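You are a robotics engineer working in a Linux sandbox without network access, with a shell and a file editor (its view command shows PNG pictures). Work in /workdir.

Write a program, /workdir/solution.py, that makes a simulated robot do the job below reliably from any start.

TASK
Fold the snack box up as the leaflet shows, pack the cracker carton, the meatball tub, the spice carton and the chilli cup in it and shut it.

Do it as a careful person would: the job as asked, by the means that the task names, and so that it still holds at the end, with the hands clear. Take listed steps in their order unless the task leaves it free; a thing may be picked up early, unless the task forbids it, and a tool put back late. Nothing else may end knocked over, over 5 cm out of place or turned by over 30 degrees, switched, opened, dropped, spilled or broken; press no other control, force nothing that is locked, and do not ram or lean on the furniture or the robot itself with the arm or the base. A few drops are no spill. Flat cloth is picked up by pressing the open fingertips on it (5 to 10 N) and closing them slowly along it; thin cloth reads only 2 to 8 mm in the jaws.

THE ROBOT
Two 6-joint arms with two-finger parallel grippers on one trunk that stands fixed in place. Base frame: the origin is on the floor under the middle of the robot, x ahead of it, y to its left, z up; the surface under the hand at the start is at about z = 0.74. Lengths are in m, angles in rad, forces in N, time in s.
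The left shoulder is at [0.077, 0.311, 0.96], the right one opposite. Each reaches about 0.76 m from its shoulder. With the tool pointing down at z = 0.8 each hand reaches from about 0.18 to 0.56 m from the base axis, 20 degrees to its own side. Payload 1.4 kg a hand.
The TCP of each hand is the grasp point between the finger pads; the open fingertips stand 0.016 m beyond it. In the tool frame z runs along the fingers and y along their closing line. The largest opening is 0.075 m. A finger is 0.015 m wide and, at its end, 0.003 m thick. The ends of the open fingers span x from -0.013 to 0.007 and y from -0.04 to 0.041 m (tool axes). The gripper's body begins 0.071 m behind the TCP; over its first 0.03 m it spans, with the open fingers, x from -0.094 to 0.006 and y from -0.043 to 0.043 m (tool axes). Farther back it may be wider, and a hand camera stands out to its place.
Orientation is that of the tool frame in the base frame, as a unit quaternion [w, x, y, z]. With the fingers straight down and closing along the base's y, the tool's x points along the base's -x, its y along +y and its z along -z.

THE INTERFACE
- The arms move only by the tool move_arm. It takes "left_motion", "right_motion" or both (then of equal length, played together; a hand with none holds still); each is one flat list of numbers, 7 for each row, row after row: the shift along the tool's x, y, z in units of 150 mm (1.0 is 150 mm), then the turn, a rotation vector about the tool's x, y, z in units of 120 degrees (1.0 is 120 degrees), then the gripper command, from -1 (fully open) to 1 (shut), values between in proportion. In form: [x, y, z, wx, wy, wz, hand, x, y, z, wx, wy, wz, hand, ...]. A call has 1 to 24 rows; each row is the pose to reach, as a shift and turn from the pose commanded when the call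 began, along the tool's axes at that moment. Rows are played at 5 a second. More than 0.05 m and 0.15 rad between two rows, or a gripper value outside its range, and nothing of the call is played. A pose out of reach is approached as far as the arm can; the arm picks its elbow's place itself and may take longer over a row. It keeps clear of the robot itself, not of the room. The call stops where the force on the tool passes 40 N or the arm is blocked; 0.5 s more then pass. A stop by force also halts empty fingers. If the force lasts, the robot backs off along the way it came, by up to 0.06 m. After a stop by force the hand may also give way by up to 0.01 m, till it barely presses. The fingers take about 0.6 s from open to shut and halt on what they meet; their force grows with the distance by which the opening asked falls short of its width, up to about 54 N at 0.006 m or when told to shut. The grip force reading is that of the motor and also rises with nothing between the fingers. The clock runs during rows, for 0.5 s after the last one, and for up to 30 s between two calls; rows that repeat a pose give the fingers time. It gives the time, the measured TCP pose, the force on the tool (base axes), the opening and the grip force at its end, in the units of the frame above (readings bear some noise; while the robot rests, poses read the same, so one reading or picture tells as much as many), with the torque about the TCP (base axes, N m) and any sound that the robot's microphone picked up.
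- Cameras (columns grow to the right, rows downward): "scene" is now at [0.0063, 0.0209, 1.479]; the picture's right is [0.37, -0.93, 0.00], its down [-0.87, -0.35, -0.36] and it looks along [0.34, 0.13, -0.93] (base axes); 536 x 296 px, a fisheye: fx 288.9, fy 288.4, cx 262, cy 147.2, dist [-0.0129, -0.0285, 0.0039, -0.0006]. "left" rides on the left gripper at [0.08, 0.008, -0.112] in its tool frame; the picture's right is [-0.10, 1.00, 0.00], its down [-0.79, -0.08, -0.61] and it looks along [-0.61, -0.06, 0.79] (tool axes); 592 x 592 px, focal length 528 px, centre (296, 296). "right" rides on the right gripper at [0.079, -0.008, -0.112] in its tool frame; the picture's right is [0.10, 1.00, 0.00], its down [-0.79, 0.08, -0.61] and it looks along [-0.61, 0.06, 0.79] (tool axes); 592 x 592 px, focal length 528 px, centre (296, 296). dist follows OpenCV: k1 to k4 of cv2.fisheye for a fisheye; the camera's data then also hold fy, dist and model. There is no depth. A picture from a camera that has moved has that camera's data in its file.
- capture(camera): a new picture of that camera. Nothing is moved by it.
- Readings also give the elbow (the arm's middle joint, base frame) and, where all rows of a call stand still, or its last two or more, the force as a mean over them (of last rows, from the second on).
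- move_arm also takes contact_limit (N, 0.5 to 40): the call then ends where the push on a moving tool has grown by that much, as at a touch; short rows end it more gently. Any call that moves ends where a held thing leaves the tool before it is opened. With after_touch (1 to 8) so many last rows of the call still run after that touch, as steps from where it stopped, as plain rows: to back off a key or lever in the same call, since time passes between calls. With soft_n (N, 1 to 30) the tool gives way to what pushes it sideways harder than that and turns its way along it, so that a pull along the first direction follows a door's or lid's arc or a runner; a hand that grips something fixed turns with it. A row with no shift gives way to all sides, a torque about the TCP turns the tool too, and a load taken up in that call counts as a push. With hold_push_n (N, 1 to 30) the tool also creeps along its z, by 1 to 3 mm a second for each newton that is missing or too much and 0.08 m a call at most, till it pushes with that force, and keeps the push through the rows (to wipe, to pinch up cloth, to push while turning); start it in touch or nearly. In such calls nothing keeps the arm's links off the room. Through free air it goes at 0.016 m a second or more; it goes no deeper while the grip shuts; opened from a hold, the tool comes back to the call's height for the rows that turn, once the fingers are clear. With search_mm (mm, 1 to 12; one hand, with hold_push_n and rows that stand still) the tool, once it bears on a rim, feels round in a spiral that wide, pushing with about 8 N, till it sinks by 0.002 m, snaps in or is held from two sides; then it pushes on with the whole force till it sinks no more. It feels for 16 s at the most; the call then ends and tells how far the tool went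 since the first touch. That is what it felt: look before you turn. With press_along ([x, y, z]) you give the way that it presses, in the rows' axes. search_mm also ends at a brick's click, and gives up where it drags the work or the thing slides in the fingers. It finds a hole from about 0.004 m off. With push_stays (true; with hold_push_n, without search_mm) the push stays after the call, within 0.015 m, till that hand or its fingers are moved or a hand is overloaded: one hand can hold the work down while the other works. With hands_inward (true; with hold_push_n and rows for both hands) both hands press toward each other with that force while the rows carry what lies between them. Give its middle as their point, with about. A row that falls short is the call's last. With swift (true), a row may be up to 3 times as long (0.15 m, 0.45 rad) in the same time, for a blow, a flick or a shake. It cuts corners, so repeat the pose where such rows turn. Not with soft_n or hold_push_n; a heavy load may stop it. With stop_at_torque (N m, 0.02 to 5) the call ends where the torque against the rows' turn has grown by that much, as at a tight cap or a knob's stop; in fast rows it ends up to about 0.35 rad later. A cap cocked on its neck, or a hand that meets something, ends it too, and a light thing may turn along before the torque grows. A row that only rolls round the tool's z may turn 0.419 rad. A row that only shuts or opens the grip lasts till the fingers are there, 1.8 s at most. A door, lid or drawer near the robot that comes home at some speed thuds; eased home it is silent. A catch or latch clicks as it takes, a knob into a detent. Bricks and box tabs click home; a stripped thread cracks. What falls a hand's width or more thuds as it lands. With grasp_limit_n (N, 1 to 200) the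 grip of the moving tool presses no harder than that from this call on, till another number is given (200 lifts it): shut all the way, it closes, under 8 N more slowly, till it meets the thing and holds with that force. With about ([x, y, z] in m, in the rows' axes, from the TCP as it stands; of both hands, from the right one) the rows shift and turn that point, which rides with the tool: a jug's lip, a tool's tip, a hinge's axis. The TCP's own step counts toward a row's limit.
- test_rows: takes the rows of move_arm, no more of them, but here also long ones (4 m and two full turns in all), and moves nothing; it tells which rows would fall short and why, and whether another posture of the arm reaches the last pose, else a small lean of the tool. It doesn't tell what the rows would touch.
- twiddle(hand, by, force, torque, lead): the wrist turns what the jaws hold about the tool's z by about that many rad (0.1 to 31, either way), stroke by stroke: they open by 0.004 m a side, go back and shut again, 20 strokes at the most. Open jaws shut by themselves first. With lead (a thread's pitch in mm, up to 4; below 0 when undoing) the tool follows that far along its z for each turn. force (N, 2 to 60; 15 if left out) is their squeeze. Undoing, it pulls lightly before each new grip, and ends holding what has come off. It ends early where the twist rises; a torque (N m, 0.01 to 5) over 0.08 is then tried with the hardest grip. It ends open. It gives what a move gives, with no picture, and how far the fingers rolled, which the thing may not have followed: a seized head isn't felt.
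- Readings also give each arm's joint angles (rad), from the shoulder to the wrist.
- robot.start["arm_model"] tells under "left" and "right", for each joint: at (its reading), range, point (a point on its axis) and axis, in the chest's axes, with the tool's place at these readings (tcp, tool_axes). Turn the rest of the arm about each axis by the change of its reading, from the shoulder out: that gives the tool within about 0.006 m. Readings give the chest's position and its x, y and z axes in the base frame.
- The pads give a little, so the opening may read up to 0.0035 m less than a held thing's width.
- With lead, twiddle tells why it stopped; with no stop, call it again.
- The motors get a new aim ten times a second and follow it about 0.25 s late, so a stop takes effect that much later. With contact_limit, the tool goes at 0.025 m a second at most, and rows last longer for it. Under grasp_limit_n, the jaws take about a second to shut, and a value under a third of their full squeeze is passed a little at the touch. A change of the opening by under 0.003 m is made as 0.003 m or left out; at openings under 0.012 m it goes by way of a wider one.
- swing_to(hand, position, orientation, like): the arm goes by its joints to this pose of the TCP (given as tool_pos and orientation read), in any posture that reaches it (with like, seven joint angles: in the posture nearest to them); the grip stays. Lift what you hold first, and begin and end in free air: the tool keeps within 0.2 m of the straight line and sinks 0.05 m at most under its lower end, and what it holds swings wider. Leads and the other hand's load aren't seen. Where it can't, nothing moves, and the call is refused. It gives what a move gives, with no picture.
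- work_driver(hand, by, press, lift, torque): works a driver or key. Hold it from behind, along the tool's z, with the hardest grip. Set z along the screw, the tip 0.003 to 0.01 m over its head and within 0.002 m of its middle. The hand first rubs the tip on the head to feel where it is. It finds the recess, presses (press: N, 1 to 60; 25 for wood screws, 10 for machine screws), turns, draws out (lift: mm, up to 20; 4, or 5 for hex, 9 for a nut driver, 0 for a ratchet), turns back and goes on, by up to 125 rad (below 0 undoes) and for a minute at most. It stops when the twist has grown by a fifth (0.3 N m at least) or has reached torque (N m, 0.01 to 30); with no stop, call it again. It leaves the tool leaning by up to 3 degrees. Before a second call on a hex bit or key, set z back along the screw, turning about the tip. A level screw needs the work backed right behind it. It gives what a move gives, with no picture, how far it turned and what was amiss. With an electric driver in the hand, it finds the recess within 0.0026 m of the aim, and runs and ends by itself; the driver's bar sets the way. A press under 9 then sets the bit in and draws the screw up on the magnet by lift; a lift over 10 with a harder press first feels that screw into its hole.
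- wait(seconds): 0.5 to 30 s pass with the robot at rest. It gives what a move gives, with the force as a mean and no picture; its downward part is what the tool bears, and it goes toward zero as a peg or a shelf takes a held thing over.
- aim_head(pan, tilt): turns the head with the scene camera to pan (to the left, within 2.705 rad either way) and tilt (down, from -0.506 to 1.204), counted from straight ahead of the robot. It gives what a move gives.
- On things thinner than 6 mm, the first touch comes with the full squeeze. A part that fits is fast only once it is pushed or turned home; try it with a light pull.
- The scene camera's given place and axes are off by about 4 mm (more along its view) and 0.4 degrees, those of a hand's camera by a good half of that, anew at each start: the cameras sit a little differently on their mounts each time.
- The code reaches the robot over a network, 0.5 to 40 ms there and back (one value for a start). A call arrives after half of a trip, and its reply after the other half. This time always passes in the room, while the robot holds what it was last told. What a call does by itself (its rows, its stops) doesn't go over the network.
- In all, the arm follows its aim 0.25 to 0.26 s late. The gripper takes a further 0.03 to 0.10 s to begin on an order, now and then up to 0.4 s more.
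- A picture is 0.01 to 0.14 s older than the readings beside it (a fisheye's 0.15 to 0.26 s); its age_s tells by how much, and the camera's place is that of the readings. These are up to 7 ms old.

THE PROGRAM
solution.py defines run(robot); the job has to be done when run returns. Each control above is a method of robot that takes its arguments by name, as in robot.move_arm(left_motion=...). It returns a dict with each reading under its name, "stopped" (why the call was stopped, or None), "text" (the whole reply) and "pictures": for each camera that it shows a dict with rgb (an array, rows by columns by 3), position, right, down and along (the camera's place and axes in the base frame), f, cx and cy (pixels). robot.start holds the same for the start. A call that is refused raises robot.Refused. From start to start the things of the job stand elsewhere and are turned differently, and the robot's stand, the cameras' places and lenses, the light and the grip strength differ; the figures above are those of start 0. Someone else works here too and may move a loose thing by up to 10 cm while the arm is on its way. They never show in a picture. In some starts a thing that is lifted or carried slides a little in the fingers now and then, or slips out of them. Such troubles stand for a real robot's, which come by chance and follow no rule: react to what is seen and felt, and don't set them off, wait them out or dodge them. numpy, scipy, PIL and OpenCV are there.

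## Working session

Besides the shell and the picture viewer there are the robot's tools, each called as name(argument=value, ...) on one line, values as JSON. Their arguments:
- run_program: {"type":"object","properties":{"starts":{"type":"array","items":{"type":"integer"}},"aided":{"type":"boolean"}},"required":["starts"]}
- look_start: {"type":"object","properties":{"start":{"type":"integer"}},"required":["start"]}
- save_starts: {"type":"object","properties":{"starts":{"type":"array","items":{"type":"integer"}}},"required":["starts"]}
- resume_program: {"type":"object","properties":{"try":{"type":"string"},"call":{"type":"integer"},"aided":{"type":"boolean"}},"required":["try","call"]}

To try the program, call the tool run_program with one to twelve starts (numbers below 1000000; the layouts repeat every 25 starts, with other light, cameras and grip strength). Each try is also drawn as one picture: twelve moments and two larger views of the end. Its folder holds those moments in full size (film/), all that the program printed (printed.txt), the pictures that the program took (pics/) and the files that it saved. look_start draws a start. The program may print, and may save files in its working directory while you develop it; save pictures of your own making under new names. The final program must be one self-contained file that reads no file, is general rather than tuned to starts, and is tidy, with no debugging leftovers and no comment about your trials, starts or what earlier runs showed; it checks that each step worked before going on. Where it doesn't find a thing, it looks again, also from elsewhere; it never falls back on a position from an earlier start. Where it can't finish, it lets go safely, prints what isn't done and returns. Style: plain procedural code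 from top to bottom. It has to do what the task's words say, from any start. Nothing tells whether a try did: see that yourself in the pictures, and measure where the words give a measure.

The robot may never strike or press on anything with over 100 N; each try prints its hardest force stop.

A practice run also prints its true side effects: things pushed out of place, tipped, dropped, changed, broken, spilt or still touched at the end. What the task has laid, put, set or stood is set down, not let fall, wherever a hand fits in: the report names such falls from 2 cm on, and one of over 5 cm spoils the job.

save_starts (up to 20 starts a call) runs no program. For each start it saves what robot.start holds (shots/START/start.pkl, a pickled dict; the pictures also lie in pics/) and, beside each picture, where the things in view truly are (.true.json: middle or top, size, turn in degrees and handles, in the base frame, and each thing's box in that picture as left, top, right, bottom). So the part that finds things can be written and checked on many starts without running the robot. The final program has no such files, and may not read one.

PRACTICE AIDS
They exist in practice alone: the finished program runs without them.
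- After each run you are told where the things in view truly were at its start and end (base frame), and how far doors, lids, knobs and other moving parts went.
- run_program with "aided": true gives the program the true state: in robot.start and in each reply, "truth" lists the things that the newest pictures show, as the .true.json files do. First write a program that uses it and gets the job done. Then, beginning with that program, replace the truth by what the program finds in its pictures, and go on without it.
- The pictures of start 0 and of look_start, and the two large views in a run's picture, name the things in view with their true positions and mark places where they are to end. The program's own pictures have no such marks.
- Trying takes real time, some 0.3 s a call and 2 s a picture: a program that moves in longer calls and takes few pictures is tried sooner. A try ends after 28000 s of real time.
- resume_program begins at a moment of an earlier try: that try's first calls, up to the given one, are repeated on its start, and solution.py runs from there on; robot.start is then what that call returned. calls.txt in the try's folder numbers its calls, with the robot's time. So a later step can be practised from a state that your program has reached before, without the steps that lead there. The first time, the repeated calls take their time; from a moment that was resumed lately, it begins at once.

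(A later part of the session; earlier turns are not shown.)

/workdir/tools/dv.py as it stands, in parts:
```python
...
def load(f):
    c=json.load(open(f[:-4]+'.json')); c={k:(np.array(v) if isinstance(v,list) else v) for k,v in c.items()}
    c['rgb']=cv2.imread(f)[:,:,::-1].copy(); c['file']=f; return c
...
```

run_program(starts=[1,9,14,18,23,5], aided=true)

```text
start 1: the program ran to its end; ended at 2221 s after 1099 calls; force stops 0; side effects: none; picture: runs/104_start1/film.png
truly, at the start (base frame, m): snack box middle [0.396, -0.327, 0.741], turned -175.0 degrees; cracker carton middle [0.386, 0.115, 0.761], turned 101.0 degrees; snack box inside top [0.396, -0.328, 0.743], turned -175.0 degrees; meatball tub middle [0.599, 0.094, 0.762], turned 101.0 degrees; spice carton middle [0.471, 0.07, 0.76], turned 101.0 degrees; chilli cup middle [0.521, 0.155, 0.761], turned 101.0 degrees; snack box inner wall middle [0.383, -0.165, 0.741], turned to 0.0 degrees (shut 90.0, open 0.0); snack box wall top middle [0.386, -0.193, 0.741], turned to -0.0 degrees (shut 90.0, open 0.0); snack box front wall middle [0.388, -0.221, 0.741], turned to -0.0 degrees (shut 90.0, open 0.0); snack box right front ear middle [0.272, -0.229, 0.741], turned to -0.0 degrees (shut 90.0, open 0.0); snack box left front ear middle [0.503, -0.21, 0.741], turned to -0.0 degrees (shut 90.0, open 0.0); snack box right side middle [0.28, -0.336, 0.741], turned to 0.0 degrees (shut 90.0, open 0.0); snack box left side middle [0.512, -0.317, 0.741], turned to 0.0 degrees (shut 90.0, open 0.0); goods board middle [0.494, 0.11, 0.746], turned 101.0 degrees; snack box back wall middle [0.405, -0.432, 0.741], turned to -0.0 degrees (shut 90.0, open 0.0); snack box right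 back ear middle [0.289, -0.441, 0.741], turned to 0.0 degrees (shut 90.0, open 0.0)
truly, at the end (base frame, m): snack box middle [0.378, -0.145, 0.741], turned -177.0 degrees; cracker carton middle [0.341, -0.178, 0.755], turned 93.0 degrees; snack box inside top [0.378, -0.146, 0.743], turned -177.0 degrees; meatball tub middle [0.418, -0.177, 0.756], turned 52.0 degrees; spice carton middle [0.418, -0.113, 0.754], turned 2.0 degrees; chilli cup middle [0.34, -0.114, 0.755], turned 45.0 degrees
truly, parts that move: snack box inner wall turns from 90 (shut) to 0 (open) degrees: 0 at the start, 0 to 106.2 on the way, 95.5 at the end; snack box wall top turns from 90 (shut) to 0 (open) degrees: -0 at the start, -0.1 to 97 on the way, 83.6 at the end; snack box front wall turns from 90 (shut) to 0 (open) degrees: -0 at the start, -0.4 to 90.8 on the way, 89.4 at the end; snack box right front ear turns from 90 (shut) to 0 (open) degrees: -0 at the start, -12.9 to 106.1 on the way, 89.6 at the end; snack box left front ear turns from 90 (shut) to 0 (open) degrees: -0 at the start, -13.7 to 115.8 on the way, 89.6 at the end; snack box right side turns from 90 (shut) to 0 (open) degrees: 0 at the start, 0 to 143.1 on the way, 89.7 at the end; snack box left side turns from 90 (shut) to 0 (open) degrees: 0 at the start, 0 to 143.6 on the way, 89.7 at the end; snack box back wall turns from 90 (shut) to 0 (open) degrees: -0 at the start, -2.2 to 90.6 on the way, 87.6 at the end

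start 9: the program ran to its end; ended at 723 s after 344 calls; force stops 0; side effects: none; picture: runs/104_start9/film.png
truly, at the start (base frame, m): snack box middle [0.341, -0.143, 0.741], turned -165.0 degrees; cracker carton middle [0.435, 0.145, 0.761], turned 178.0 degrees; snack box inside top [0.341, -0.145, 0.743], turned -165.0 degrees; meatball tub middle [0.502, 0.348, 0.762], turned 178.0 degrees; spice carton middle [0.498, 0.218, 0.76], turned 178.0 degrees; chilli cup middle [0.425, 0.285, 0.761], turned 178.0 degrees; goods board middle [0.464, 0.249, 0.746], turned 178.0 degrees; snack box front wall middle [0.313, -0.04, 0.741], turned to -0.0 degrees (shut 90.0, open 0.0); snack box wall top middle [0.306, -0.013, 0.741], turned to -0.0 degrees (shut 90.0, open 0.0); snack box inner wall middle [0.299, 0.013, 0.741], turned to 0.0 degrees (shut 90.0, open 0.0); snack box right front ear middle [0.201, -0.069, 0.741], turned to -0.0 degrees (shut 90.0, open 0.0); snack box right side middle [0.229, -0.173, 0.741], turned to 0.0 degrees (shut 90.0, open 0.0); snack box left front ear middle [0.425, -0.009, 0.741], turned to -0.0 degrees (shut 90.0, open 0.0); snack box left side middle [0.453, -0.113, 0.741], turned to 0.0 degrees (shut 90.0, open 0.0); snack box back wall middle [0.368, -0.246, 0.741], turned to -0.0 degrees (shut 90.0, open 0.0); snack box right back ear middle [0.256, -0.275, 0.741], turned to 0.0 degrees (shut 90.0, open 0.0)
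truly, at the end (base frame, m): snack box middle [0.375, -0.246, 0.742], turned 179.0 degrees; cracker carton middle [0.435, 0.145, 0.761], turned 178.0 degrees; snack box inside top [0.375, -0.247, 0.743], turned 179.0 degrees; meatball tub middle [0.502, 0.348, 0.762], turned 178.0 degrees; spice carton middle [0.498, 0.218, 0.76], turned 178.0 degrees; chilli cup middle [0.425, 0.285, 0.761], turned 178.0 degrees; snack box right lid wing middle [0.267, -0.455, 0.742], turned to 0.0 degrees (shut 90.0, open 0.0); snack box lid flap middle [0.372, -0.549, 0.742], turned to 0.3 degrees (shut 90.0, open 0.0); snack box lid middle [0.373, -0.453, 0.741], turned to 0.0 degrees (shut 90.0, open 0.0); snack box right back ear middle [0.276, -0.35, 0.765], turned to -4.4 degrees (shut 90.0, open 0.0); snack box back wall middle [0.374, -0.352, 0.742], turned to -0.0 degrees (shut 90.0, open 0.0); snack box left lid wing middle [0.479, -0.457, 0.742], turned to 0.0 degrees (shut 90.0, open 0.0); goods board middle [0.464, 0.249, 0.746], turned 178.0 degrees
truly, parts that move: snack box front wall turns from 90 (shut) to 0 (open) degrees: -0 at the start, -0 to 0.5 on the way, 0.1 at the end; snack box wall top turns from 90 (shut) to 0 (open) degrees: -0 at the start, -0.1 to 0.1 on the way, -0.1 at the end; snack box inner wall turns from 90 (shut) to 0 (open) degrees: 0 at the start, 0 to 0 on the way, 0 at the end; snack box right front ear turns from 90 (shut) to 0 (open) degrees: -0 at the start, -15.5 to 0.7 on the way, -4.2 at the end; snack box right side turns from 90 (shut) to 0 (open) degrees: 0 at the start, -0.1 to 144.3 on the way, 78.9 at the end; snack box left front ear turns from 90 (shut) to 0 (open) degrees: -0 at the start, -12 to 116.1 on the way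, 75.6 at the end; snack box left side turns from 90 (shut) to 0 (open) degrees: 0 at the start, 0 to 142.8 on the way, 80.2 at the end; snack box back wall turns from 90 (shut) to 0 (open) degrees: -0 at the start, -2.4 to 0.1 on the way, -0 at the end

start 14: the program ran to its end; ended at 410 s after 246 calls; force stops 0; side effects: none; picture: runs/104_start14/film.png
truly, at the start (base frame, m): snack box middle [0.461, -0.065, 0.742], turned -166.0 degrees; cracker carton middle [0.386, 0.268, 0.761], turned 76.0 degrees; snack box inside top [0.461, -0.066, 0.743], turned -166.0 degrees; meatball tub middle [0.57, 0.159, 0.763], turned 76.0 degrees; spice carton middle [0.444, 0.191, 0.761], turned 76.0 degrees; chilli cup middle [0.526, 0.247, 0.761], turned 76.0 degrees; snack box right side middle [0.348, -0.092, 0.742], turned to -0.0 degrees (shut 90.0, open 0.0); snack box right front ear middle [0.322, 0.012, 0.742], turned to -0.0 degrees (shut 90.0, open 0.0); snack box right back ear middle [0.373, -0.195, 0.742], turned to 0.0 degrees (shut 90.0, open 0.0); snack box front wall middle [0.435, 0.039, 0.742], turned to -0.0 degrees (shut 90.0, open 0.0); snack box wall top middle [0.429, 0.066, 0.742], turned to -0.0 degrees (shut 90.0, open 0.0); snack box back wall middle [0.486, -0.168, 0.742], turned to 0.0 degrees (shut 90.0, open 0.0); snack box inner wall middle [0.422, 0.092, 0.742], turned to -0.0 degrees (shut 90.0, open 0.0); snack box right lid wing middle [0.408, -0.294, 0.742], turned to -0.0 degrees (shut 90.0, open 0.0); goods board middle [0.482, 0.217, 0.746], turned 76.0 degrees; snack box left side middle [0.573, -0.037, 0.742], turned to 0.0 degrees (shut 90.0, open 0.0)
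truly, at the end (base frame, m): snack box middle [0.413, -0.224, 0.742], turned -164.0 degrees; cracker carton middle [0.386, 0.267, 0.761], turned 76.0 degrees; snack box inside top [0.413, -0.226, 0.743], turned -164.0 degrees; meatball tub middle [0.57, 0.159, 0.762], turned 76.0 degrees; spice carton middle [0.444, 0.191, 0.76], turned 76.0 degrees; chilli cup middle [0.526, 0.247, 0.761], turned 76.0 degrees; snack box right lid wing middle [0.369, -0.455, 0.742], turned to 0.0 degrees (shut 90.0, open 0.0); snack box right back ear middle [0.33, -0.358, 0.742], turned to 0.0 degrees (shut 90.0, open 0.0); snack box lid flap middle [0.497, -0.516, 0.741], turned to 0.0 degrees (shut 90.0, open 0.0); snack box lid middle [0.47, -0.423, 0.742], turned to -0.0 degrees (shut 90.0, open 0.0)
truly, parts that move: snack box right side turns from 90 (shut) to 0 (open) degrees: -0 at the start, -0 to -0 on the way, 0 at the end; snack box right front ear turns from 90 (shut) to 0 (open) degrees: -0 at the start, -0 to -0 on the way, 0 at the end; snack box right back ear turns from 90 (shut) to 0 (open) degrees: 0 at the start, 0 to 0 on the way, 0 at the end; snack box front wall turns from 90 (shut) to 0 (open) degrees: -0 at the start, -0 to -0 on the way, 0 at the end; snack box wall top turns from 90 (shut) to 0 (open) degrees: -0 at the start, -0 to -0 on the way, -0 at the end; snack box back wall turns from 90 (shut) to 0 (open) degrees: 0 at the start, 0 to 0 on the way, 0 at the end; snack box inner wall turns from 90 (shut) to 0 (open) degrees: -0 at the start, -0 to -0 on the way, -0 at the end; snack box right lid wing turns from 90 (shut) to 0 (open) degrees: -0 at the start, -0 to -0 on the way, 0 at the end

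start 18: the program ran to its end; ended at 357 s after 202 calls; force stops 0; side effects: none; picture: runs/104_start18/film.png
truly, at the start (base frame, m): snack box middle [0.496, -0.228, 0.741], turned 167.0 degrees; cracker carton middle [0.488, 0.103, 0.761], turned 96.0 degrees; snack box inside top [0.495, -0.23, 0.743], turned 167.0 degrees; meatball tub middle [0.698, 0.064, 0.762], turned 96.0 degrees; spice carton middle [0.569, 0.051, 0.76], turned 96.0 degrees; chilli cup middle [0.626, 0.133, 0.761], turned 96.0 degrees; snack box right side middle [0.382, -0.203, 0.741], turned to 0.0 degrees (shut 90.0, open 0.0); snack box right front ear middle [0.406, -0.098, 0.741], turned to -0.0 degrees (shut 90.0, open 0.0); snack box right back ear middle [0.36, -0.307, 0.741], turned to 0.0 degrees (shut 90.0, open 0.0); snack box front wall middle [0.519, -0.125, 0.741], turned to -0.0 degrees (shut 90.0, open 0.0); snack box wall top middle [0.525, -0.098, 0.741], turned to -0.0 degrees (shut 90.0, open 0.0); snack box back wall middle [0.473, -0.332, 0.741], turned to -0.0 degrees (shut 90.0, open 0.0); snack box inner wall middle [0.531, -0.071, 0.741], turned to 0.0 degrees (shut 90.0, open 0.0); snack box right lid wing middle [0.347, -0.411, 0.741], turned to 0.0 degrees (shut 90.0, open 0.0); snack box left side middle [0.609, -0.254, 0.741], turned to 0.0 degrees (shut 90.0, open 0.0); snack box lid middle [0.451, -0.431, 0.741], turned to 0.0 degrees (shut 90.0, open 0.0)
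truly, at the end (base frame, m): snack box middle [0.48, -0.249, 0.742], turned 170.0 degrees; cracker carton middle [0.488, 0.103, 0.761], turned 96.0 degrees; snack box inside top [0.48, -0.251, 0.743], turned 170.0 degrees; meatball tub middle [0.698, 0.064, 0.762], turned 96.0 degrees; spice carton middle [0.569, 0.051, 0.76], turned 96.0 degrees; chilli cup middle [0.626, 0.133, 0.761], turned 96.0 degrees; snack box right lid wing middle [0.34, -0.438, 0.742], turned to 0.0 degrees (shut 90.0, open 0.0); snack box lid flap middle [0.429, -0.548, 0.741], turned to 0.0 degrees (shut 90.0, open 0.0); snack box lid middle [0.445, -0.453, 0.741], turned to 0.0 degrees (shut 90.0, open 0.0); snack box right back ear middle [0.348, -0.334, 0.742], turned to 0.0 degrees (shut 90.0, open 0.0)
truly, parts that move: snack box right side turns from 90 (shut) to 0 (open) degrees: 0 at the start, 0 to 0 on the way, 0 at the end; snack box right front ear turns from 90 (shut) to 0 (open) degrees: -0 at the start, -0 to -0 on the way, 0 at the end; snack box right back ear turns from 90 (shut) to 0 (open) degrees: 0 at the start, 0 to 0 on the way, 0 at the end; snack box front wall turns from 90 (shut) to 0 (open) degrees: -0 at the start, -0 to -0 on the way, 0 at the end; snack box wall top turns from 90 (shut) to 0 (open) degrees: -0 at the start, -0 to -0 on the way, -0 at the end; snack box back wall turns from 90 (shut) to 0 (open) degrees: -0 at the start, -0 to -0 on the way, -0 at the end; snack box inner wall turns from 90 (shut) to 0 (open) degrees: 0 at the start, 0 to 0 on the way, -0 at the end; snack box right lid wing turns from 90 (shut) to 0 (open) degrees: 0 at the start, 0 to 0 on the way, 0 at the end

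start 23: the program ran to its end; ended at 724 s after 331 calls; force stops 0; side effects: none; picture: runs/104_start23/film.png
truly, at the start (base frame, m): snack box middle [0.412, -0.288, 0.741], turned 179.0 degrees; cracker carton middle [0.489, 0.187, 0.761], turned 2.0 degrees; snack box inside top [0.412, -0.289, 0.743], turned 179.0 degrees; meatball tub middle [0.436, -0.02, 0.762], turned 2.0 degrees; spice carton middle [0.432, 0.11, 0.76], turned 2.0 degrees; chilli cup middle [0.509, 0.048, 0.761], turned 2.0 degrees; snack box right front ear middle [0.299, -0.177, 0.741], turned to -0.0 degrees (shut 90.0, open 0.0); snack box right side middle [0.296, -0.285, 0.741], turned to 0.0 degrees (shut 90.0, open 0.0); snack box front wall middle [0.415, -0.182, 0.741], turned to -0.0 degrees (shut 90.0, open 0.0); snack box wall top middle [0.415, -0.154, 0.741], turned to -0.0 degrees (shut 90.0, open 0.0); snack box inner wall middle [0.416, -0.126, 0.741], turned to 0.0 degrees (shut 90.0, open 0.0); snack box right back ear middle [0.293, -0.391, 0.741], turned to 0.0 degrees (shut 90.0, open 0.0); snack box left front ear middle [0.531, -0.183, 0.741], turned to -0.0 degrees (shut 90.0, open 0.0); snack box back wall middle [0.409, -0.394, 0.741], turned to -0.0 degrees (shut 90.0, open 0.0); snack box left side middle [0.528, -0.291, 0.741], turned to 0.0 degrees (shut 90.0, open 0.0); goods board middle [0.468, 0.081, 0.746], turned 2.0 degrees
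truly, at the end (base frame, m): snack box middle [0.367, -0.307, 0.742], turned 176.0 degrees; cracker carton middle [0.489, 0.187, 0.761], turned 2.0 degrees; snack box inside top [0.367, -0.309, 0.743], turned 176.0 degrees; meatball tub middle [0.436, -0.02, 0.762], turned 2.0 degrees; spice carton middle [0.432, 0.11, 0.76], turned 2.0 degrees; chilli cup middle [0.509, 0.048, 0.761], turned 2.0 degrees; snack box right lid wing middle [0.247, -0.51, 0.742], turned to 0.0 degrees (shut 90.0, open 0.0); snack box lid flap middle [0.347, -0.61, 0.742], turned to 0.7 degrees (shut 90.0, open 0.0); snack box right back ear middle [0.263, -0.406, 0.765], turned to -1.2 degrees (shut 90.0, open 0.0); snack box lid middle [0.353, -0.514, 0.741], turned to 0.0 degrees (shut 90.0, open 0.0); snack box back wall middle [0.36, -0.413, 0.742], turned to -0.0 degrees (shut 90.0, open 0.0); snack box right side middle [0.271, -0.301, 0.766], turned to 78.7 degrees (shut 90.0, open 0.0); snack box left lid wing middle [0.459, -0.524, 0.742], turned to 0.0 degrees (shut 90.0, open 0.0); snack box left back ear middle [0.456, -0.419, 0.766], turned to -1.4 degrees (shut 90.0, open 0.0)
truly, parts that move: snack box right front ear turns from 90 (shut) to 0 (open) degrees: -0 at the start, -12.5 to 1.1 on the way, -1.2 at the end; snack box right side turns from 90 (shut) to 0 (open) degrees: 0 at the start, 0 to 142.8 on the way, 78.7 at the end; snack box front wall turns from 90 (shut) to 0 (open) degrees: -0 at the start, -0 to 1.4 on the way, 0.1 at the end; snack box wall top turns from 90 (shut) to 0 (open) degrees: -0 at the start, -0 to 1 on the way, -0 at the end; snack box inner wall turns from 90 (shut) to 0 (open) degrees: 0 at the start, 0 to 0 on the way, 0 at the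 end; snack box right back ear turns from 90 (shut) to 0 (open) degrees: 0 at the start, -12.7 to 1.5 on the way, -1.2 at the end; snack box left front ear turns from 90 (shut) to 0 (open) degrees: -0 at the start, -12.7 to 115.8 on the way, 75.6 at the end; snack box back wall turns from 90 (shut) to 0 (open) degrees: -0 at the start, -2.2 to -0 on the way, -0 at the end

start 5: the program ran to its end; ended at 385 s after 233 calls; force stops 0; side effects: none; picture: runs/104_start5/film.png
truly, at the start (base frame, m): snack box middle [0.527, -0.183, 0.741], turned 151.0 degrees; cracker carton middle [0.509, 0.14, 0.761], turned 173.0 degrees; snack box inside top [0.527, -0.184, 0.743], turned 151.0 degrees; meatball tub middle [0.593, 0.336, 0.762], turned 173.0 degrees; spice carton middle [0.578, 0.207, 0.76], turned 173.0 degrees; chilli cup middle [0.511, 0.281, 0.761], turned 173.0 degrees; snack box right side middle [0.426, -0.127, 0.741], turned to 0.0 degrees (shut 90.0, open 0.0); snack box right back ear middle [0.375, -0.219, 0.741], turned to 0.0 degrees (shut 90.0, open 0.0); snack box right front ear middle [0.478, -0.033, 0.741], turned to -0.0 degrees (shut 90.0, open 0.0); snack box right lid wing middle [0.333, -0.316, 0.741], turned to 0.0 degrees (shut 90.0, open 0.0); snack box back wall middle [0.476, -0.276, 0.741], turned to -0.0 degrees (shut 90.0, open 0.0); snack box front wall middle [0.579, -0.09, 0.741], turned to -0.0 degrees (shut 90.0, open 0.0); snack box wall top middle [0.592, -0.065, 0.741], turned to -0.0 degrees (shut 90.0, open 0.0); snack box inner wall middle [0.606, -0.041, 0.741], turned to 0.0 degrees (shut 90.0, open 0.0); snack box lid middle [0.427, -0.364, 0.741], turned to 0.0 degrees (shut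 90.0, open 0.0); snack box left side middle [0.629, -0.239, 0.741], turned to 0.0 degrees (shut 90.0, open 0.0)
truly, at the end (base frame, m): snack box middle [0.482, -0.242, 0.742], turned 164.0 degrees; cracker carton middle [0.509, 0.14, 0.761], turned 173.0 degrees; snack box inside top [0.482, -0.243, 0.743], turned 164.0 degrees; meatball tub middle [0.593, 0.336, 0.762], turned 173.0 degrees; spice carton middle [0.578, 0.207, 0.76], turned 173.0 degrees; chilli cup middle [0.511, 0.281, 0.761], turned 173.0 degrees; snack box lid flap middle [0.397, -0.533, 0.741], turned to 0.0 degrees (shut 90.0, open 0.0); snack box right lid wing middle [0.322, -0.414, 0.742], turned to 0.0 degrees (shut 90.0, open 0.0); snack box lid middle [0.424, -0.441, 0.741], turned to -0.0 degrees (shut 90.0, open 0.0); snack box right back ear middle [0.341, -0.311, 0.742], turned to 0.0 degrees (shut 90.0, open 0.0)
truly, parts that move: snack box right side turns from 90 (shut) to 0 (open) degrees: 0 at the start, 0 to 0 on the way, 0 at the end; snack box right back ear turns from 90 (shut) to 0 (open) degrees: 0 at the start, 0 to 0 on the way, 0 at the end; snack box right front ear turns from 90 (shut) to 0 (open) degrees: -0 at the start, -0 to -0 on the way, 0 at the end; snack box right lid wing turns from 90 (shut) to 0 (open) degrees: 0 at the start, 0 to 0 on the way, 0 at the end; snack box back wall turns from 90 (shut) to 0 (open) degrees: -0 at the start, -0 to -0 on the way, 0 at the end; snack box front wall turns from 90 (shut) to 0 (open) degrees: -0 at the start, -0 to -0 on the way, 0 at the end; snack box wall top turns from 90 (shut) to 0 (open) degrees: -0 at the start, -0 to -0 on the way, -0 at the end; snack box inner wall turns from 90 (shut) to 0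 (open) degrees: 0 at the start, 0 to 0 on the way, -0 at the end
```

```bash
cd /workdir && python3 tools/ls2.py 104 | cut -c1-3500
```

```text
== start1
6 survey edge 189 board low 9 leaflet [ 545.8 -514. ] [604.2 -98. ] box [ 394.6 -323.2 4.7] box 396 -327 y5 z0 t0 ; 36 slide @391 -249 y2 ; 117 lift_side near Sn22 ; 154 r_side near Sn80 ; 181 carry @377 -240 y0 ; 197 lift_side far Sf21 ; 230 r_side far Sf81 Ebf-3 ; 257 t_fear far Eff76 ; 282 t_fear near Efn76 ; 307 r_fwall Sn75 FW45 ; 334 carry @370 -206 y0 ; 350 roll_fwall ; >> 389 roll_fwall:182>shove:351 (left hand): the held thing left the tool ; >> 390 roll_fwall:182>shove:351>recover:295>adopt:210 stopped (left hand): the held thing left the tool ; Sn89 Eff90 Efn90 Sf89 WT80 FW90 IW98 ERR{Sn: -18, Efn: -13, Eff: -12} ; 419 t_bear far Ebf76 ; 446 fl_bear far Ebf92 ; 467 t_bear near Ebn75 ; 492 fl_bear near Ebn93 ; 514 r_bwall BW28 ; 532 r_lid BW34 L39 ; 558 carry @380 -203 y-18 ; 578 t_wing far BW31 Wf53 ; 606 fl_wing far Wf92 ; 631 carry @424 -194 y-3 ; 651 t_wing near ? ; L36 Wn54 ; 701 fl_wing near Wn92 ; 728 carry @426 -191 y-3 ; 748 t_flap LF56 ; 774 carry @379 -162 y3 ; 870 shut_lid Ebn89 WT83 Ebf89 BW88 L95 LF85 ERR{LF: 9, Wn: 13} ; 936 cover 0.921 ; 937 shut_lid  ; 974 cover 0.920 ; 975 shut_lid ERR{LF: 10} ; 1013 cover 0.921 ; 1014 shut_lid ERR{LF: -7} ; 1054 cover 0.919 ; 1055 shut_lid  ; 1096 cover 0.920 ; Stopped because the lid does not stay shut - not done: shutting it ; END @378 -145 y3
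== start5
6 survey edge 297 board low 87 leaflet [ 678.5 -386.8] [751.5 26.8] box [ 530.3 -182.9 -29.1] box 527 -183 y-29 z0 t0 ; 37 slide @495 -226 y-19 ; 73 slide @482 -243 y-17 ; 101 slide @482 -243 y-17 ; 127 slide @482 -243 y-16 ; 153 slide @482 -242 y-16 ; 179 slide @482 -242 y-16 ; 205 slide @482 -242 y-16 ; Stopped because the box could not be moved to where it can be worked on - not done: finding the box, folding it up, packing the goods, shutting it ; END @482 -242 y-16
== start9
6 survey edge 189 board low 106 leaflet [ 543.5 -338.8] [616.5 74.8] box [ 336.3 -137.4 14.9] box 341 -143 y15 z0 t0 ; 38 slide @391 -238 y4 ; 121 lift_side near Sn18 ; 156 r_side near Sn80 Efn-4 Ebn-4 ; 182 carry @378 -241 y0 ; 198 lift_side far Sf22 ; 230 r_side far Sf80 ; 257 t_fear far Eff76 ; 282 t_fear near bip [(0, 11)] [ 0.6 0.4 -0.1] T: box is not where it was ;  ; 297 t_fear near bip [(0, 11)] [ 1.5 0.3 -0.1] T: box is not where it was ;  ; 312 t_fear near bip [(0, 11)] [ 0.7 0.3 -0.1] T: box is not where it was ;  ; 327 t_fear near bip [(0, 11)] [ 1.7 0.8 -0. ] T: box is not where it was ;  ; Stopped because the near front ear does not stay folded - not done: folding it up, packing the goods, shutting it ; END @375 -246 y-1
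== start14
6 survey edge 249 board low 104 leaflet [ 650.4 -389.5] [679.6 29.5] box [461.1 -63. 13.7] box 461 -65 y14 z1 t0 ; 36 slide @419 -180 y17 ; 78 slide @413 -222 y16 ; 110 slide @413 -223 y16 ; 138 slide @413 -223 y16 ; 164 slide @413 -223 y16 ; 190 slide @412 -223 y16 ; 216 slide @413 -224 y16 ; Stopped because the box could not be moved to where it can be worked on - not done: finding the box, folding it up, packing the goods, shutting it ; END @413 -224 y16
== start18
6 survey edge 288 board low -9 leaflet [ 645.8 -562. ] [ 704.2 -146. ] box [ 486.1 -231. -12.8] box 496 -228 y-13 z0 t0 ; 36 slide @482 -246 y-10 ; 61 slide @481 -247 y-10 ; 84 slide @480 -249 y-10 ; 107 slide @480 -249 y-10 ; 130 slide @480 -249 y-10 ; 153 slide @480 -249 y-10 ; 177 slide @480 -249 y-10 ; Stopped because the box could not be moved to where it can be worked on - not done: finding the box, folding it up, packing the goods, shutting it ; END @480 -249 y-10
== start23
6 survey edge 246 board low -63 leaflet [ 627.1 -489.9] [742.9 -86.1] box [ 415.7 -283.9 -1.3] box 412 -288 y-1 z0 t0 ; 36 slide @416 -297 y-1 ; 110 lift_side near Sn21 ; 145 r_side near Sn80 ; 172 carry @376 -303 y0 ; 188 lift_side far Sf21 ; 220 r_side far Sf80 ; 247 t_fear far Eff76 ; 272 t_fear near bip [(2, 16)] [0.3 0.4 0.7] T: box is not where it was ;  ; 286 t_fear near bip [(4, 17)] [1.6 0.6 0.8] T: box is not where it was ;  ; 300 t_fear near bip [(1, 16)] [0.3 0.2 0.8] T: box is not where it was ;  ; 314 t_fear near bip [(4, 16)] [ 1.5 -0.2 0.7] T: box is not where it was ;  ; Stopped because the near front ear does not stay folded - not done: folding it up, packing the goods, shutting it ; END @367 -307 y-4
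```

```bash
cd /workdir && cat tools/lv.py; python3 tools/lv.py 104 14 36 100 r; cat tmp/g7.py
```

```text
"lv.py run start first last [keys] [hands]: per-call view of a log"
import sys,pickle,glob,os; os.environ['DRY']='1'; sys.path[:0]=['/workdir/exp2']
from dev import *
L=pickle.load(open(f'/workdir/runs/{sys.argv[1]}_start{sys.argv[2]}/log.pkl','rb')); a,b=int(sys.argv[3]),int(sys.argv[4])
keys=sys.argv[5].split(',') if len(sys.argv)>5 and sys.argv[5] else []; hs=[h for h in HANDS if h[0] in (sys.argv[6] if len(sys.argv)>6 else 'lr')]
f=lambda v:' '.join('%.0f'%x for x in v); f1=lambda v:' '.join('%.1f'%x for x in v)
for e in L:
    if a<=e['n']<=b and 'hands' in e and not(e['where'].split('>')[-1].startswith(('swing','set_jaws')) and 'arrive' not in e['where']):
        s=f"{e['n']} {e['where'].split('>')[0 if 'bring' not in e['where'] else 1].split(':')[1]}>{e['where'].split('>')[-1][:9]}"
        for h in hs:
            if h in e['moved'] or len(hs)==1:
                p=e.get('push',{}).get(h); fi=p[2] if p else 0
                s+=f" |{h[0]} {f(e['hands'][h][fi if fi>=0 else 2])}"+(f" ({f(e['hands'][h][fi if fi>=0 else 2]-p[1])}) F {f1(p[0])}" if p else '')+" w%.1f g%.0f"%e['hands'][h][3:]
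        if 'snack box' in e['truth']:
            A=true_angles(e['truth']); s+=' | '+' '.join(('%s=%.1f' if k in('WT','IW') else '%s=%.0f')%(k,A.get(NM[k],0)) for k in keys)+' b '+f(true_box(e['truth']))
        if '|l' in s or '|r' in s: print(s)
import cv2,sys,numpy as np
ims=[cv2.resize(cv2.imread(f'/workdir/runs/{sys.argv[1]}/pics/{n}.png'),None,fx=.65,fy=.65,interpolation=cv2.INTER_AREA) for n in sys.argv[2:]]
cv2.imwrite('/workdir/tmp/a.png',np.hstack(ims))Traceback (most recent call last):
  File "/workdir/tools/lv.py", line 15, in <module>
    A=true_angles(e['truth']); s+=' | '+' '.join(('%s=%.1f' if k in('WT','IW') else '%s=%.0f')%(k,A.get(NM[k],0)) for k in keys)+' b '+f(true_box(e['truth']))
                                        ~~~~~~~~^^^^^^^^^^^^^^^^^^^^^^^^^^^^^^^^^^^^^^^^^^^^^^^^^^^^^^^^^^^^^^^^^^^^^^^^^^^^^^^^
  File "/workdir/tools/lv.py", line 15, in <genexpr>
    A=true_angles(e['truth']); s+=' | '+' '.join(('%s=%.1f' if k in('WT','IW') else '%s=%.0f')%(k,A.get(NM[k],0)) for k in keys)+' b '+f(true_box(e['truth']))
                                                                                                        ~~^^^
KeyError: 'r'
```

```bash
cd /workdir && python3 - <<'E'
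import pickle,numpy as np
np.set_printoptions(precision=1,suppress=True)
for s in (1,9,23):
    L=pickle.load(open(f'runs/104_start{s}/log.pkl','rb'))
    print(s,' ; '.join(f"{e['n']} {[w for w in e['where'].split('>') if w][-3].split(':')[0] if 0 else ''}{e['bip'][1]}" for e in L if 'bip' in e))
E
cat src/d_see.py
```

```text
1 39 [(91, 91), (140, 140)] ; 120 [(95, 96), (187, 187)] ; 124 [(48, 48), (154, 154)] ; 157 [(82, 83), (159, 160)] ; 160 [(35, 35), (126, 126)] ; 184 [(70, 70), (168, 178)] ; 200 [(86, 86), (245, 246)] ; 203 [(37, 38), (213, 213)] ; 233 [(78, 78), (261, 261)] ; 236 [(33, 33), (233, 233)] ; 260 [(102, 104), (244, 247)] ; 262 [(61, 62), (206, 209)] ; 285 [(0, 7), (72, 104)] ; 287 [(0, 7), (74, 105)] ; 310 [(93, 94), (273, 288)] ; 337 [(73, 74), (201, 206)] ; 353 [(78, 78), (221, 232)] ; 359 [(78, 78), (180, 196)] ; 423 [(60, 60), (104, 113)] ; 425 [(46, 46), (79, 89)] ; 448 [(92, 92), (208, 213)] ; 450 [(78, 78), (183, 187)] ; 470 [(88, 88), (224, 228)] ; 472 [(74, 75), (192, 201)] ; 494 [(77, 78), (155, 156)] ; 496 [(62, 63), (125, 128)] ; 517 [(115, 120), (147, 147)] ; 535 [(156, 156), (238, 238)] ; 537 [(140, 141), (203, 211)] ; 562 [(102, 104), (157, 159)] ; 581 [(110, 114), (254, 257)] ; 585 [(89, 92), (205, 211)] ; 608 [(87, 96), (248, 250)] ; 612 [(69, 75), (219, 224)] ; 635 [(46, 46), (218, 223)] ; 654 [(91, 92), (242, 247)] ; 658 [(90, 92), (193, 198)] ; 704 [(69, 69), (236, 237)] ; 708 [(67, 68), (183, 187)] ; 732 [(41, 44), (199, 208)] ; 751 [(66, 70), (298, 301)] ; 754 [(66, 70), (281, 283)] ; 778 [(39, 49), (228, 231)] ; 806 [(44, 46), (153, 166)] ; 823 [(52, 54), (184, 186)] ; 839 [(64, 67), (239, 242)] ; 855 [(50, 53), (163, 174)] ; 873 [(26, 29), (161, 164)] ; 877 [(46, 48), (248, 254)] ; 940 [(46, 46), (166, 166)] ; 942 [(46, 46),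 (162, 166)] ; 978 [(41, 41), (153, 155)] ; 980 [(41, 41), (151, 155)] ; 1017 [(31, 31), (157, 157)] ; 1019 [(31, 31), (156, 157)] ; 1058 [(37, 37), (151, 154)] ; 1060 [(37, 37), (150, 154)]
9 41 [(112, 113), (166, 166)] ; 124 [(92, 92), (193, 193)] ; 127 [(49, 49), (159, 159)] ; 159 [(86, 86), (162, 162)] ; 161 [(40, 40), (128, 128)] ; 185 [(70, 71), (168, 169)] ; 201 [(78, 78), (238, 238)] ; 203 [(35, 35), (201, 205)] ; 233 [(77, 77), (255, 257)] ; 235 [(32, 33), (224, 226)] ; 260 [(95, 96), (200, 223)] ; 262 [(53, 53), (163, 177)] ; 286 [(0, 11)] ; 301 [(0, 11)] ; 316 [(0, 11)] ; 331 [(0, 11)]
23 39 [(96, 96), (145, 145)] ; 113 [(91, 92), (183, 183)] ; 117 [(49, 49), (146, 146)] ; 148 [(82, 82), (162, 162)] ; 151 [(41, 42), (124, 124)] ; 175 [(71, 71), (175, 177)] ; 191 [(78, 78), (250, 250)] ; 194 [(36, 36), (209, 211)] ; 223 [(72, 73), (260, 260)] ; 226 [(27, 27), (226, 227)] ; 250 [(98, 100), (247, 251)] ; 252 [(51, 53), (207, 208)] ; 275 [(2, 16)] ; 289 [(4, 17)] ; 303 [(1, 16)] ; 317 [(4, 16)]


# ------------------------------------------------------------------ cameras


def picture_pose(picture):
    axes = Rotation.from_matrix(np.c_[picture["right"], picture["down"], picture["along"]]).as_matrix()
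    return 1000 * vec(*picture["position"]), axes


def view_of(camera, picture):
    """A picture with its colours balanced, and with where the arms were when it was taken."""
    rgb = cv2.GaussianBlur(picture["rgb"].astype(np.float32), (0, 0), 0.6 if camera == "scene" else 0.8)
    coarse = cv2.blur(rgb, (7, 7))[::7, ::7].reshape(-1, 3) + 1
    cast = np.log(coarse[coarse[:, 1] > 40] / coarse[coarse[:, 1] > 40, 1:2])
    warmth = cast[:, 0] - cast[:, 2]
    rgb /= np.exp(np.median(cast[warmth < np.percentile(warmth, 5) + 0.15], axis=0)).astype(np.float32)
    place, axes = picture_pose(picture)
    slope = np.hypot(*np.gradient(np.log(rgb[..., 0] + 15)))
    busy = cv2.GaussianBlur(slope, (0, 0), 0.8 if camera == "scene" else 2) - cv2.GaussianBlur(slope, (0, 0), 8)
    view = {"camera": camera, "lens": picture, "rgb": rgb, "warm": rgb[..., 0] - rgb[..., 2], "busy": busy,
            "pose": (place, axes), "nudge": np.zeros(6)}
    if camera in HANDS:
        offset, turn = S["mount"][camera]
        view["q"] = joints_at(camera, place - axes @ turn.T @ offset, axes @ turn.T)
    view["clear"] = clear_of_arms(view, rgb.shape[:2])
    return view


def snap(camera):
    return view_of(camera, call("capture", camera=camera)["pictures"][camera])


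def camera_pose(view):
    if view["camera"] in HANDS:
        tcp, tool = true_pose(view["camera"], view["q"])
        offset, turn = S["mount"][view["camera"]]
        place, axes = tcp + tool @ offset, tool @ turn
    else:
        place, axes = view["pose"]
    slip = S["errors"][view["camera"]][18:24] + view["nudge"]
    return place + axes @ slip[:3], axes @ spin(slip[3:])


def project(view, points):
    """Pixel places of points of the base frame."""
    (place, axes), lens = camera_pose(view), view["lens"]
    ray = (points - place) @ axes
    flat = ray[..., :2] / np.maximum(ray[..., 2:], 1)
    if "dist" in lens:
        angle = np.arctan(np.linalg.norm(flat, axis=-1, keepdims=True))
        flat = unit(flat) * angle * np.polyval([*lens["dist"][::-1], 1], angle**2)
    return flat * [lens["f"], lens.get("fy", lens["f"])] + [lens["cx"] - 0.5, lens["cy"] - 0.5]


def sample(image, pixels):
    pixels = np.float32(pixels)
    return cv2.remap(image, pixels[..., 0], pixels[..., 1], cv2.INTER_LINEAR)


def clear_of_arms(view, size):
    """The picture's pixels that show no arm."""
    (place, axes), f = camera_pose(view), view["lens"]["f"]
    clear = np.ones(size, np.uint8)
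    for hand in HANDS:
        own = hand == view["camera"]
        middles, radii = arm_balls(hand, view["q"] if own else read_joints(hand), OPEN if own else read_width(hand), true=True)
        clear[int(0.78 * size[0]):] *= not own
        for part in BALL_GROUPS:
            seen = part[((middles[part] - place) @ axes[:, 2] > radii[part] + 10)]
            rims = middles[seen, None] + radii[seen, None, None] * (CIRCLE @ axes.T)
            if len(seen):
                cv2.fillConvexPoly(clear, cv2.convexHull(np.int32(project(view, rims).reshape(-1, 2).clip(-5000, 5000))), 0)
    return cv2.erode(clear, np.ones((int(f / 50),) * 2), borderValue=0)


def top_view(view, image, height=0):
    """The image as it lies on a level plane at this height over the table; rows go with x and columns with y."""
    return sample(image, project(view, TOP_GRID + (TABLE + height) * Z))


CIRCLE = vec(*[heading(degrees) for degrees in range(0, 360, 30)])
TOP_STEP = 3
TOP_GRID = np.moveaxis(np.mgrid[0:960:TOP_STEP, -840:660:TOP_STEP, 0:1], 0, -1)[:, :, 0].astype(float)


# ------------------------------------------------------------------ seeing the box

SLOTS = [[(s * 32, 72), (s * 68.6, 72), (s * 68.6, 76.5), (s * 32, 76.5)][::s] for s in (1, -1)]
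MAP_ORIGIN = vec(-150, -335)
LEEWAY = (0.6, 0.0015)


def blank_map():
    """The flat blank in half millimetres: each panel's number, or -1."""
    chart = np.full((1060, 600), -1, np.int8)
    for number, outline in [*enumerate(panel[3] for panel in PANELS.values()), *[(-1, slot) for slot in SLOTS]]:
        cv2.fillPoly(chart, [np.int32(32 * (vec(*outline) - MAP_ORIGIN))], number, shift=4)
    return chart


def panel_at(points):
    column, row = np.moveaxis(np.int32(np.clip(2 * (points[..., :2] - MAP_ORIGIN) + 0.5, 0, [599, 1059])), -1, 0)
    return BLANK[row, column]


def rim_points():
    """Points along the panels' outlines: their panel, place, outward direction and whether the edge is a cut one."""
    rows = []
    for number, outline in [*enumerate(panel[3] for panel in PANELS.values()), *[(0, slot) for slot in SLOTS]]:
        for a, b in zip(vec(*outline), np.roll(outline, -1, 0)):
            length, (x, y) = np.linalg.norm(b - a), unit(b - a)
            for t in np.linspace(2, length - 2, int(length / 4)) * (length >= 8):
                rows.append([number, *(a + t * vec(x, y)), 0, -y, x, 0])
    numbers, places, outward = np.int32(rows)[:, 0], vec(*rows)[:, 1:4], vec(*rows)[:, 4:]
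    return numbers, places, outward, panel_at(places + outward) < 0


BLANK = blank_map()
RIM_PANEL, RIM, RIM_OUT, RIM_CUT = rim_points()


def placed_panels():
    """Turns and shifts that take the flat blank's points into the base frame, by panel number."""
    turns, shifts = zip(*panel_frames(S["angles"]).values())
    return rot(Z, S["box"][2]) @ np.array(turns), from_box(shifts)


def placed(panels, numbers, points):
    return np.einsum("nij,nj->ni", panels[0][numbers], points) + panels[1][numbers]


def first_hit(panels, eye, points):
    """The panel that the line of sight through each point meets first (or -1), and how far beyond the point."""
    turns, shifts = panels
    start = np.einsum("pi,pij->pj", eye - shifts, turns)[:, None]
    rays = unit(points - eye) @ turns
    far = (CARD * (start[..., 2] > CARD / 2) - start[..., 2]) / (rays[..., 2] + 1e-9)
    far[(far < 0) | (panel_at(start + far[..., None] * rays) != np.arange(len(turns))[:, None])] = np.inf
    return np.where(np.isinf(far.min(0)), -1, far.argmin(0)), far.min(0) - np.linalg.norm(points - eye, axis=1)


def card_edges(view):
    """The rim points that this view should show, and which of them show as a line rather than as the end of the card."""
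    panels, eye = placed_panels(), camera_pose(view)[0]
    turns = panels[0][RIM_PANEL]
    local = np.einsum("ni,nij->nj", eye - panels[1][RIM_PANEL], turns) - RIM
    flat = RIM + CARD * Z * (local[:, 2:] > CARD / 2)
    points, out = placed(panels, RIM_PANEL, flat), np.einsum("nij,nj->ni", turns, RIM_OUT)
    pixels = project(view, points)
    along = unit(project(view, points + np.cross(out, turns[:, :, 2])) - pixels)
    normals = along[:, ::-1] * [1, -1]
    scale = ((project(view, points + out) - pixels) * normals).sum(1)
    thick = abs(((project(view, points + CARD * turns[:, :, 2]) - pixels) * normals).sum(1))
    inward = out * (2.5 / np.maximum(abs(scale), 0.01))[:, None]
    inner, outer = (first_hit(panels, eye, points + s * inward)[0] for s in (-1, 1))
    bare, level = RIM_CUT & (first_hit(panels, eye, points)[1] > -3), turns[:, 2, 2] > 0.9
    fluted = bare & ((local * RIM_OUT).sum(1) > 0) & (thick > 1.5)
    apart = bare & (inner == RIM_PANEL) & (outer >= 0) & (abs((turns[:, :, 2] * panels[0][outer, :, 2]).sum(1)) < 0.8)
    line = (fluted | apart) & ~level
    flat[line & fluted, 2] = CARD / 2
    keep = (line | (inner == RIM_PANEL) & ((outer < 0) | fluted)) & (sample(view["clear"], pixels[None])[0] > 0)
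    pixels = project(view, placed(panels, RIM_PANEL, flat))
    return np.flatnonzero(keep), flat[keep], pixels[keep], (normals * np.sign(scale)[:, None])[keep], line[keep]


def find_edges(view, pixels, normals, line, reach):
    """Where, within reach along each normal, the card's colour ends or a line lies, and whether it is plain enough."""
    if not len(pixels):
        return pixels, np.zeros(0, bool)
    offsets = np.arange(-reach - 2, reach + 2.1, 0.5)
    spots = pixels[:, None] + offsets[:, None] * normals[:, None]
    warm, busy = (np.mean([sample(view[image], spots + aside * normals[:, None, ::-1] * [1, -1]) for aside in (-2, 0, 2)], axis=0)
                  for image in ("warm", "busy"))
    plain = np.where(line[:, None], busy[:, 3:-3] / 0.006, warm[:, 1:-5] - warm[:, 5:-1])
    peaks = (plain[:, 1:-1] >= plain[:, :-2]) & (plain[:, 1:-1] > plain[:, 2:])
    worth = peaks * np.minimum(plain[:, 1:-1], 0.7 * plain.max(1, keepdims=True)) / (1 + (offsets[4:-4] / reach)**2)
    rows, best = np.arange(len(pixels)), worth.argmax(1)
    before, peak, after = (plain[rows, best + i] for i in range(3))
    offset = offsets[4:-4][best] + 0.25 * np.clip((before - after) / np.minimum(before - 2 * peak + after, -1e-3), -2, 2)
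    least = np.where(line, 1, np.maximum(5, 0.22 * warm[rows, best + 1]))
    return pixels + offset[:, None] * normals, peaks[rows, best] & (peak > least)


def misfit_of(view, rims, flat, spots, normals):
    return lambda: ((project(view, placed(placed_panels(), RIM_PANEL[rims], flat)) - spots) * normals).sum(1)


def rims_of(panels):
    return np.isin(RIM_PANEL, [list(PANELS).index(name) for name in panels])


def match_card(view, reach, panels=PANELS):
    """Pair the panels' expected edges with those in the picture; returns what tells how far they lie apart."""
    rims, flat, pixels, normals, line = card_edges(view)
    spots, found = find_edges(view, pixels, normals, line, max(1.5, reach * (0.4 if view["camera"] == "scene" else 1)))
    view["support"] = rims, found
    found = found & rims_of(panels)[rims]
    return misfit_of(view, rims[found], flat[found], spots[found], normals[found])


def own_knobs(view, leeway):
    """A view's camera may be off by itself, by about the leeway in mm and rad."""
    return [(view["nudge"], i, 0, leeway[i // 3]) for i in range(6)]


def slopes_of(misfit, knobs):
    """The misfit, and how it changes when each knob (holder, key, expected value, spread) is turned by its spread."""
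    now, slopes = misfit(), []
    for holder, key, _, spread in knobs:
        holder[key] += spread / 1000
        slopes.append(1000 * (misfit() - now))
        holder[key] -= spread / 1000
    return now, np.array(slopes)


def adjust(views, knobs, reaches, panels=PANELS, leeway=LEEWAY):
    """Turn the knobs till the model's edges lie on those of the views."""
    shared = len(knobs)
    knobs = knobs + [knob for view in views for knob in own_knobs(view, leeway)]
    for reach in reaches:
        misfits = [match_card(view, reach, panels) for view in views]
        for _ in range(2):
            weight, pull = np.eye(len(knobs)), vec(*[(usual - holder[key]) / spread for holder, key, usual, spread in knobs])
            for number, misfit in enumerate(misfits):
                own = np.r_[:shared, shared + 6 * number + np.arange(6)]
                now, slopes = slopes_of(misfit, [knobs[i] for i in own])
                trusted = slopes / (1 + (4 * now / reach)**2) / (reach / 2)**2
                weight[np.ix_(own, own)] += trusted @ slopes.T
                pull[own] -= trusted @ now
            for (holder, key, _, spread), change in zip(knobs, np.linalg.solve(weight, pull)):
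                holder[key] += spread * change


def card_mask(view):
    red, green, blue = np.moveaxis(view["rgb"] + 3, -1, 0)
    return (red > 1.25 * blue) & (red < 2.6 * blue) & (green > 0.66 * red) & (green > 1.08 * blue) & (red > 35)


def board_mask(view):
    red, green, blue = np.moveaxis(view["rgb"] + 3, -1, 0)
    return (green > 2.2 * blue) & (red > green) & (red < 1.7 * green)


def card_chart(view):
    """The top view's cells as 1 where they show card or what is in the box, -1 elsewhere and 0 where an arm hides them."""
    if "chart" not in view:
        card = binary_fill_holes(cv2.morphologyEx(np.uint8(card_mask(view)), cv2.MORPH_CLOSE, np.ones((3, 3))))
        view["chart"] = np.pad(top_view(view, view["clear"] * np.where(card & ~board_mask(view), 1, -1).astype(np.float32)), 125)
    return view["chart"]


def search_box(view, yaws, within=1000):
    """The place and yaw at which the box, folded as it is, covers most card in this view; how much, and what share of it."""
    eye, was, results = camera_pose(view)[0], S["box"], []
    low, high = (np.clip(np.int32((was[:2] - TOP_GRID[0, 0, :2] + s * within) / TOP_STEP), 0, TOP_GRID.shape[:2]) for s in (-1, 1))
    chart, frames = card_chart(view)[low[0]:high[0] + 250, low[1]:high[1] + 250], panel_frames(S["angles"])
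    outlines = [np.c_[PANELS[name][3], np.ones(len(PANELS[name][3]))] @ turn.T + shift for name, (turn, shift) in frames.items()]
    for yaw in yaws:
        shape, turn = np.zeros((251, 251), np.float32), rot(Z, yaw)
        for outline in outlines:
            corners = outline @ turn.T + vec(*was[:2], TABLE)
            shadow = eye + (corners - eye) * (TABLE - eye[2]) / (corners[:, 2:] - eye[2])
            cv2.fillPoly(shape, [np.int32(16 * ((shadow[:, 1::-1] - was[1::-1]) / TOP_STEP + 125))], 1, shift=4)
        cover = cv2.matchTemplate(chart, shape, cv2.TM_CCORR)
        cell = low + np.unravel_index(cover.argmax(), cover.shape)
        results.append((cover.max(), cover.max() / shape.sum(), *TOP_GRID[tuple(cell)][:2], yaw))
    return vec(*max(results)[2:]), *max(results)[:2]
```

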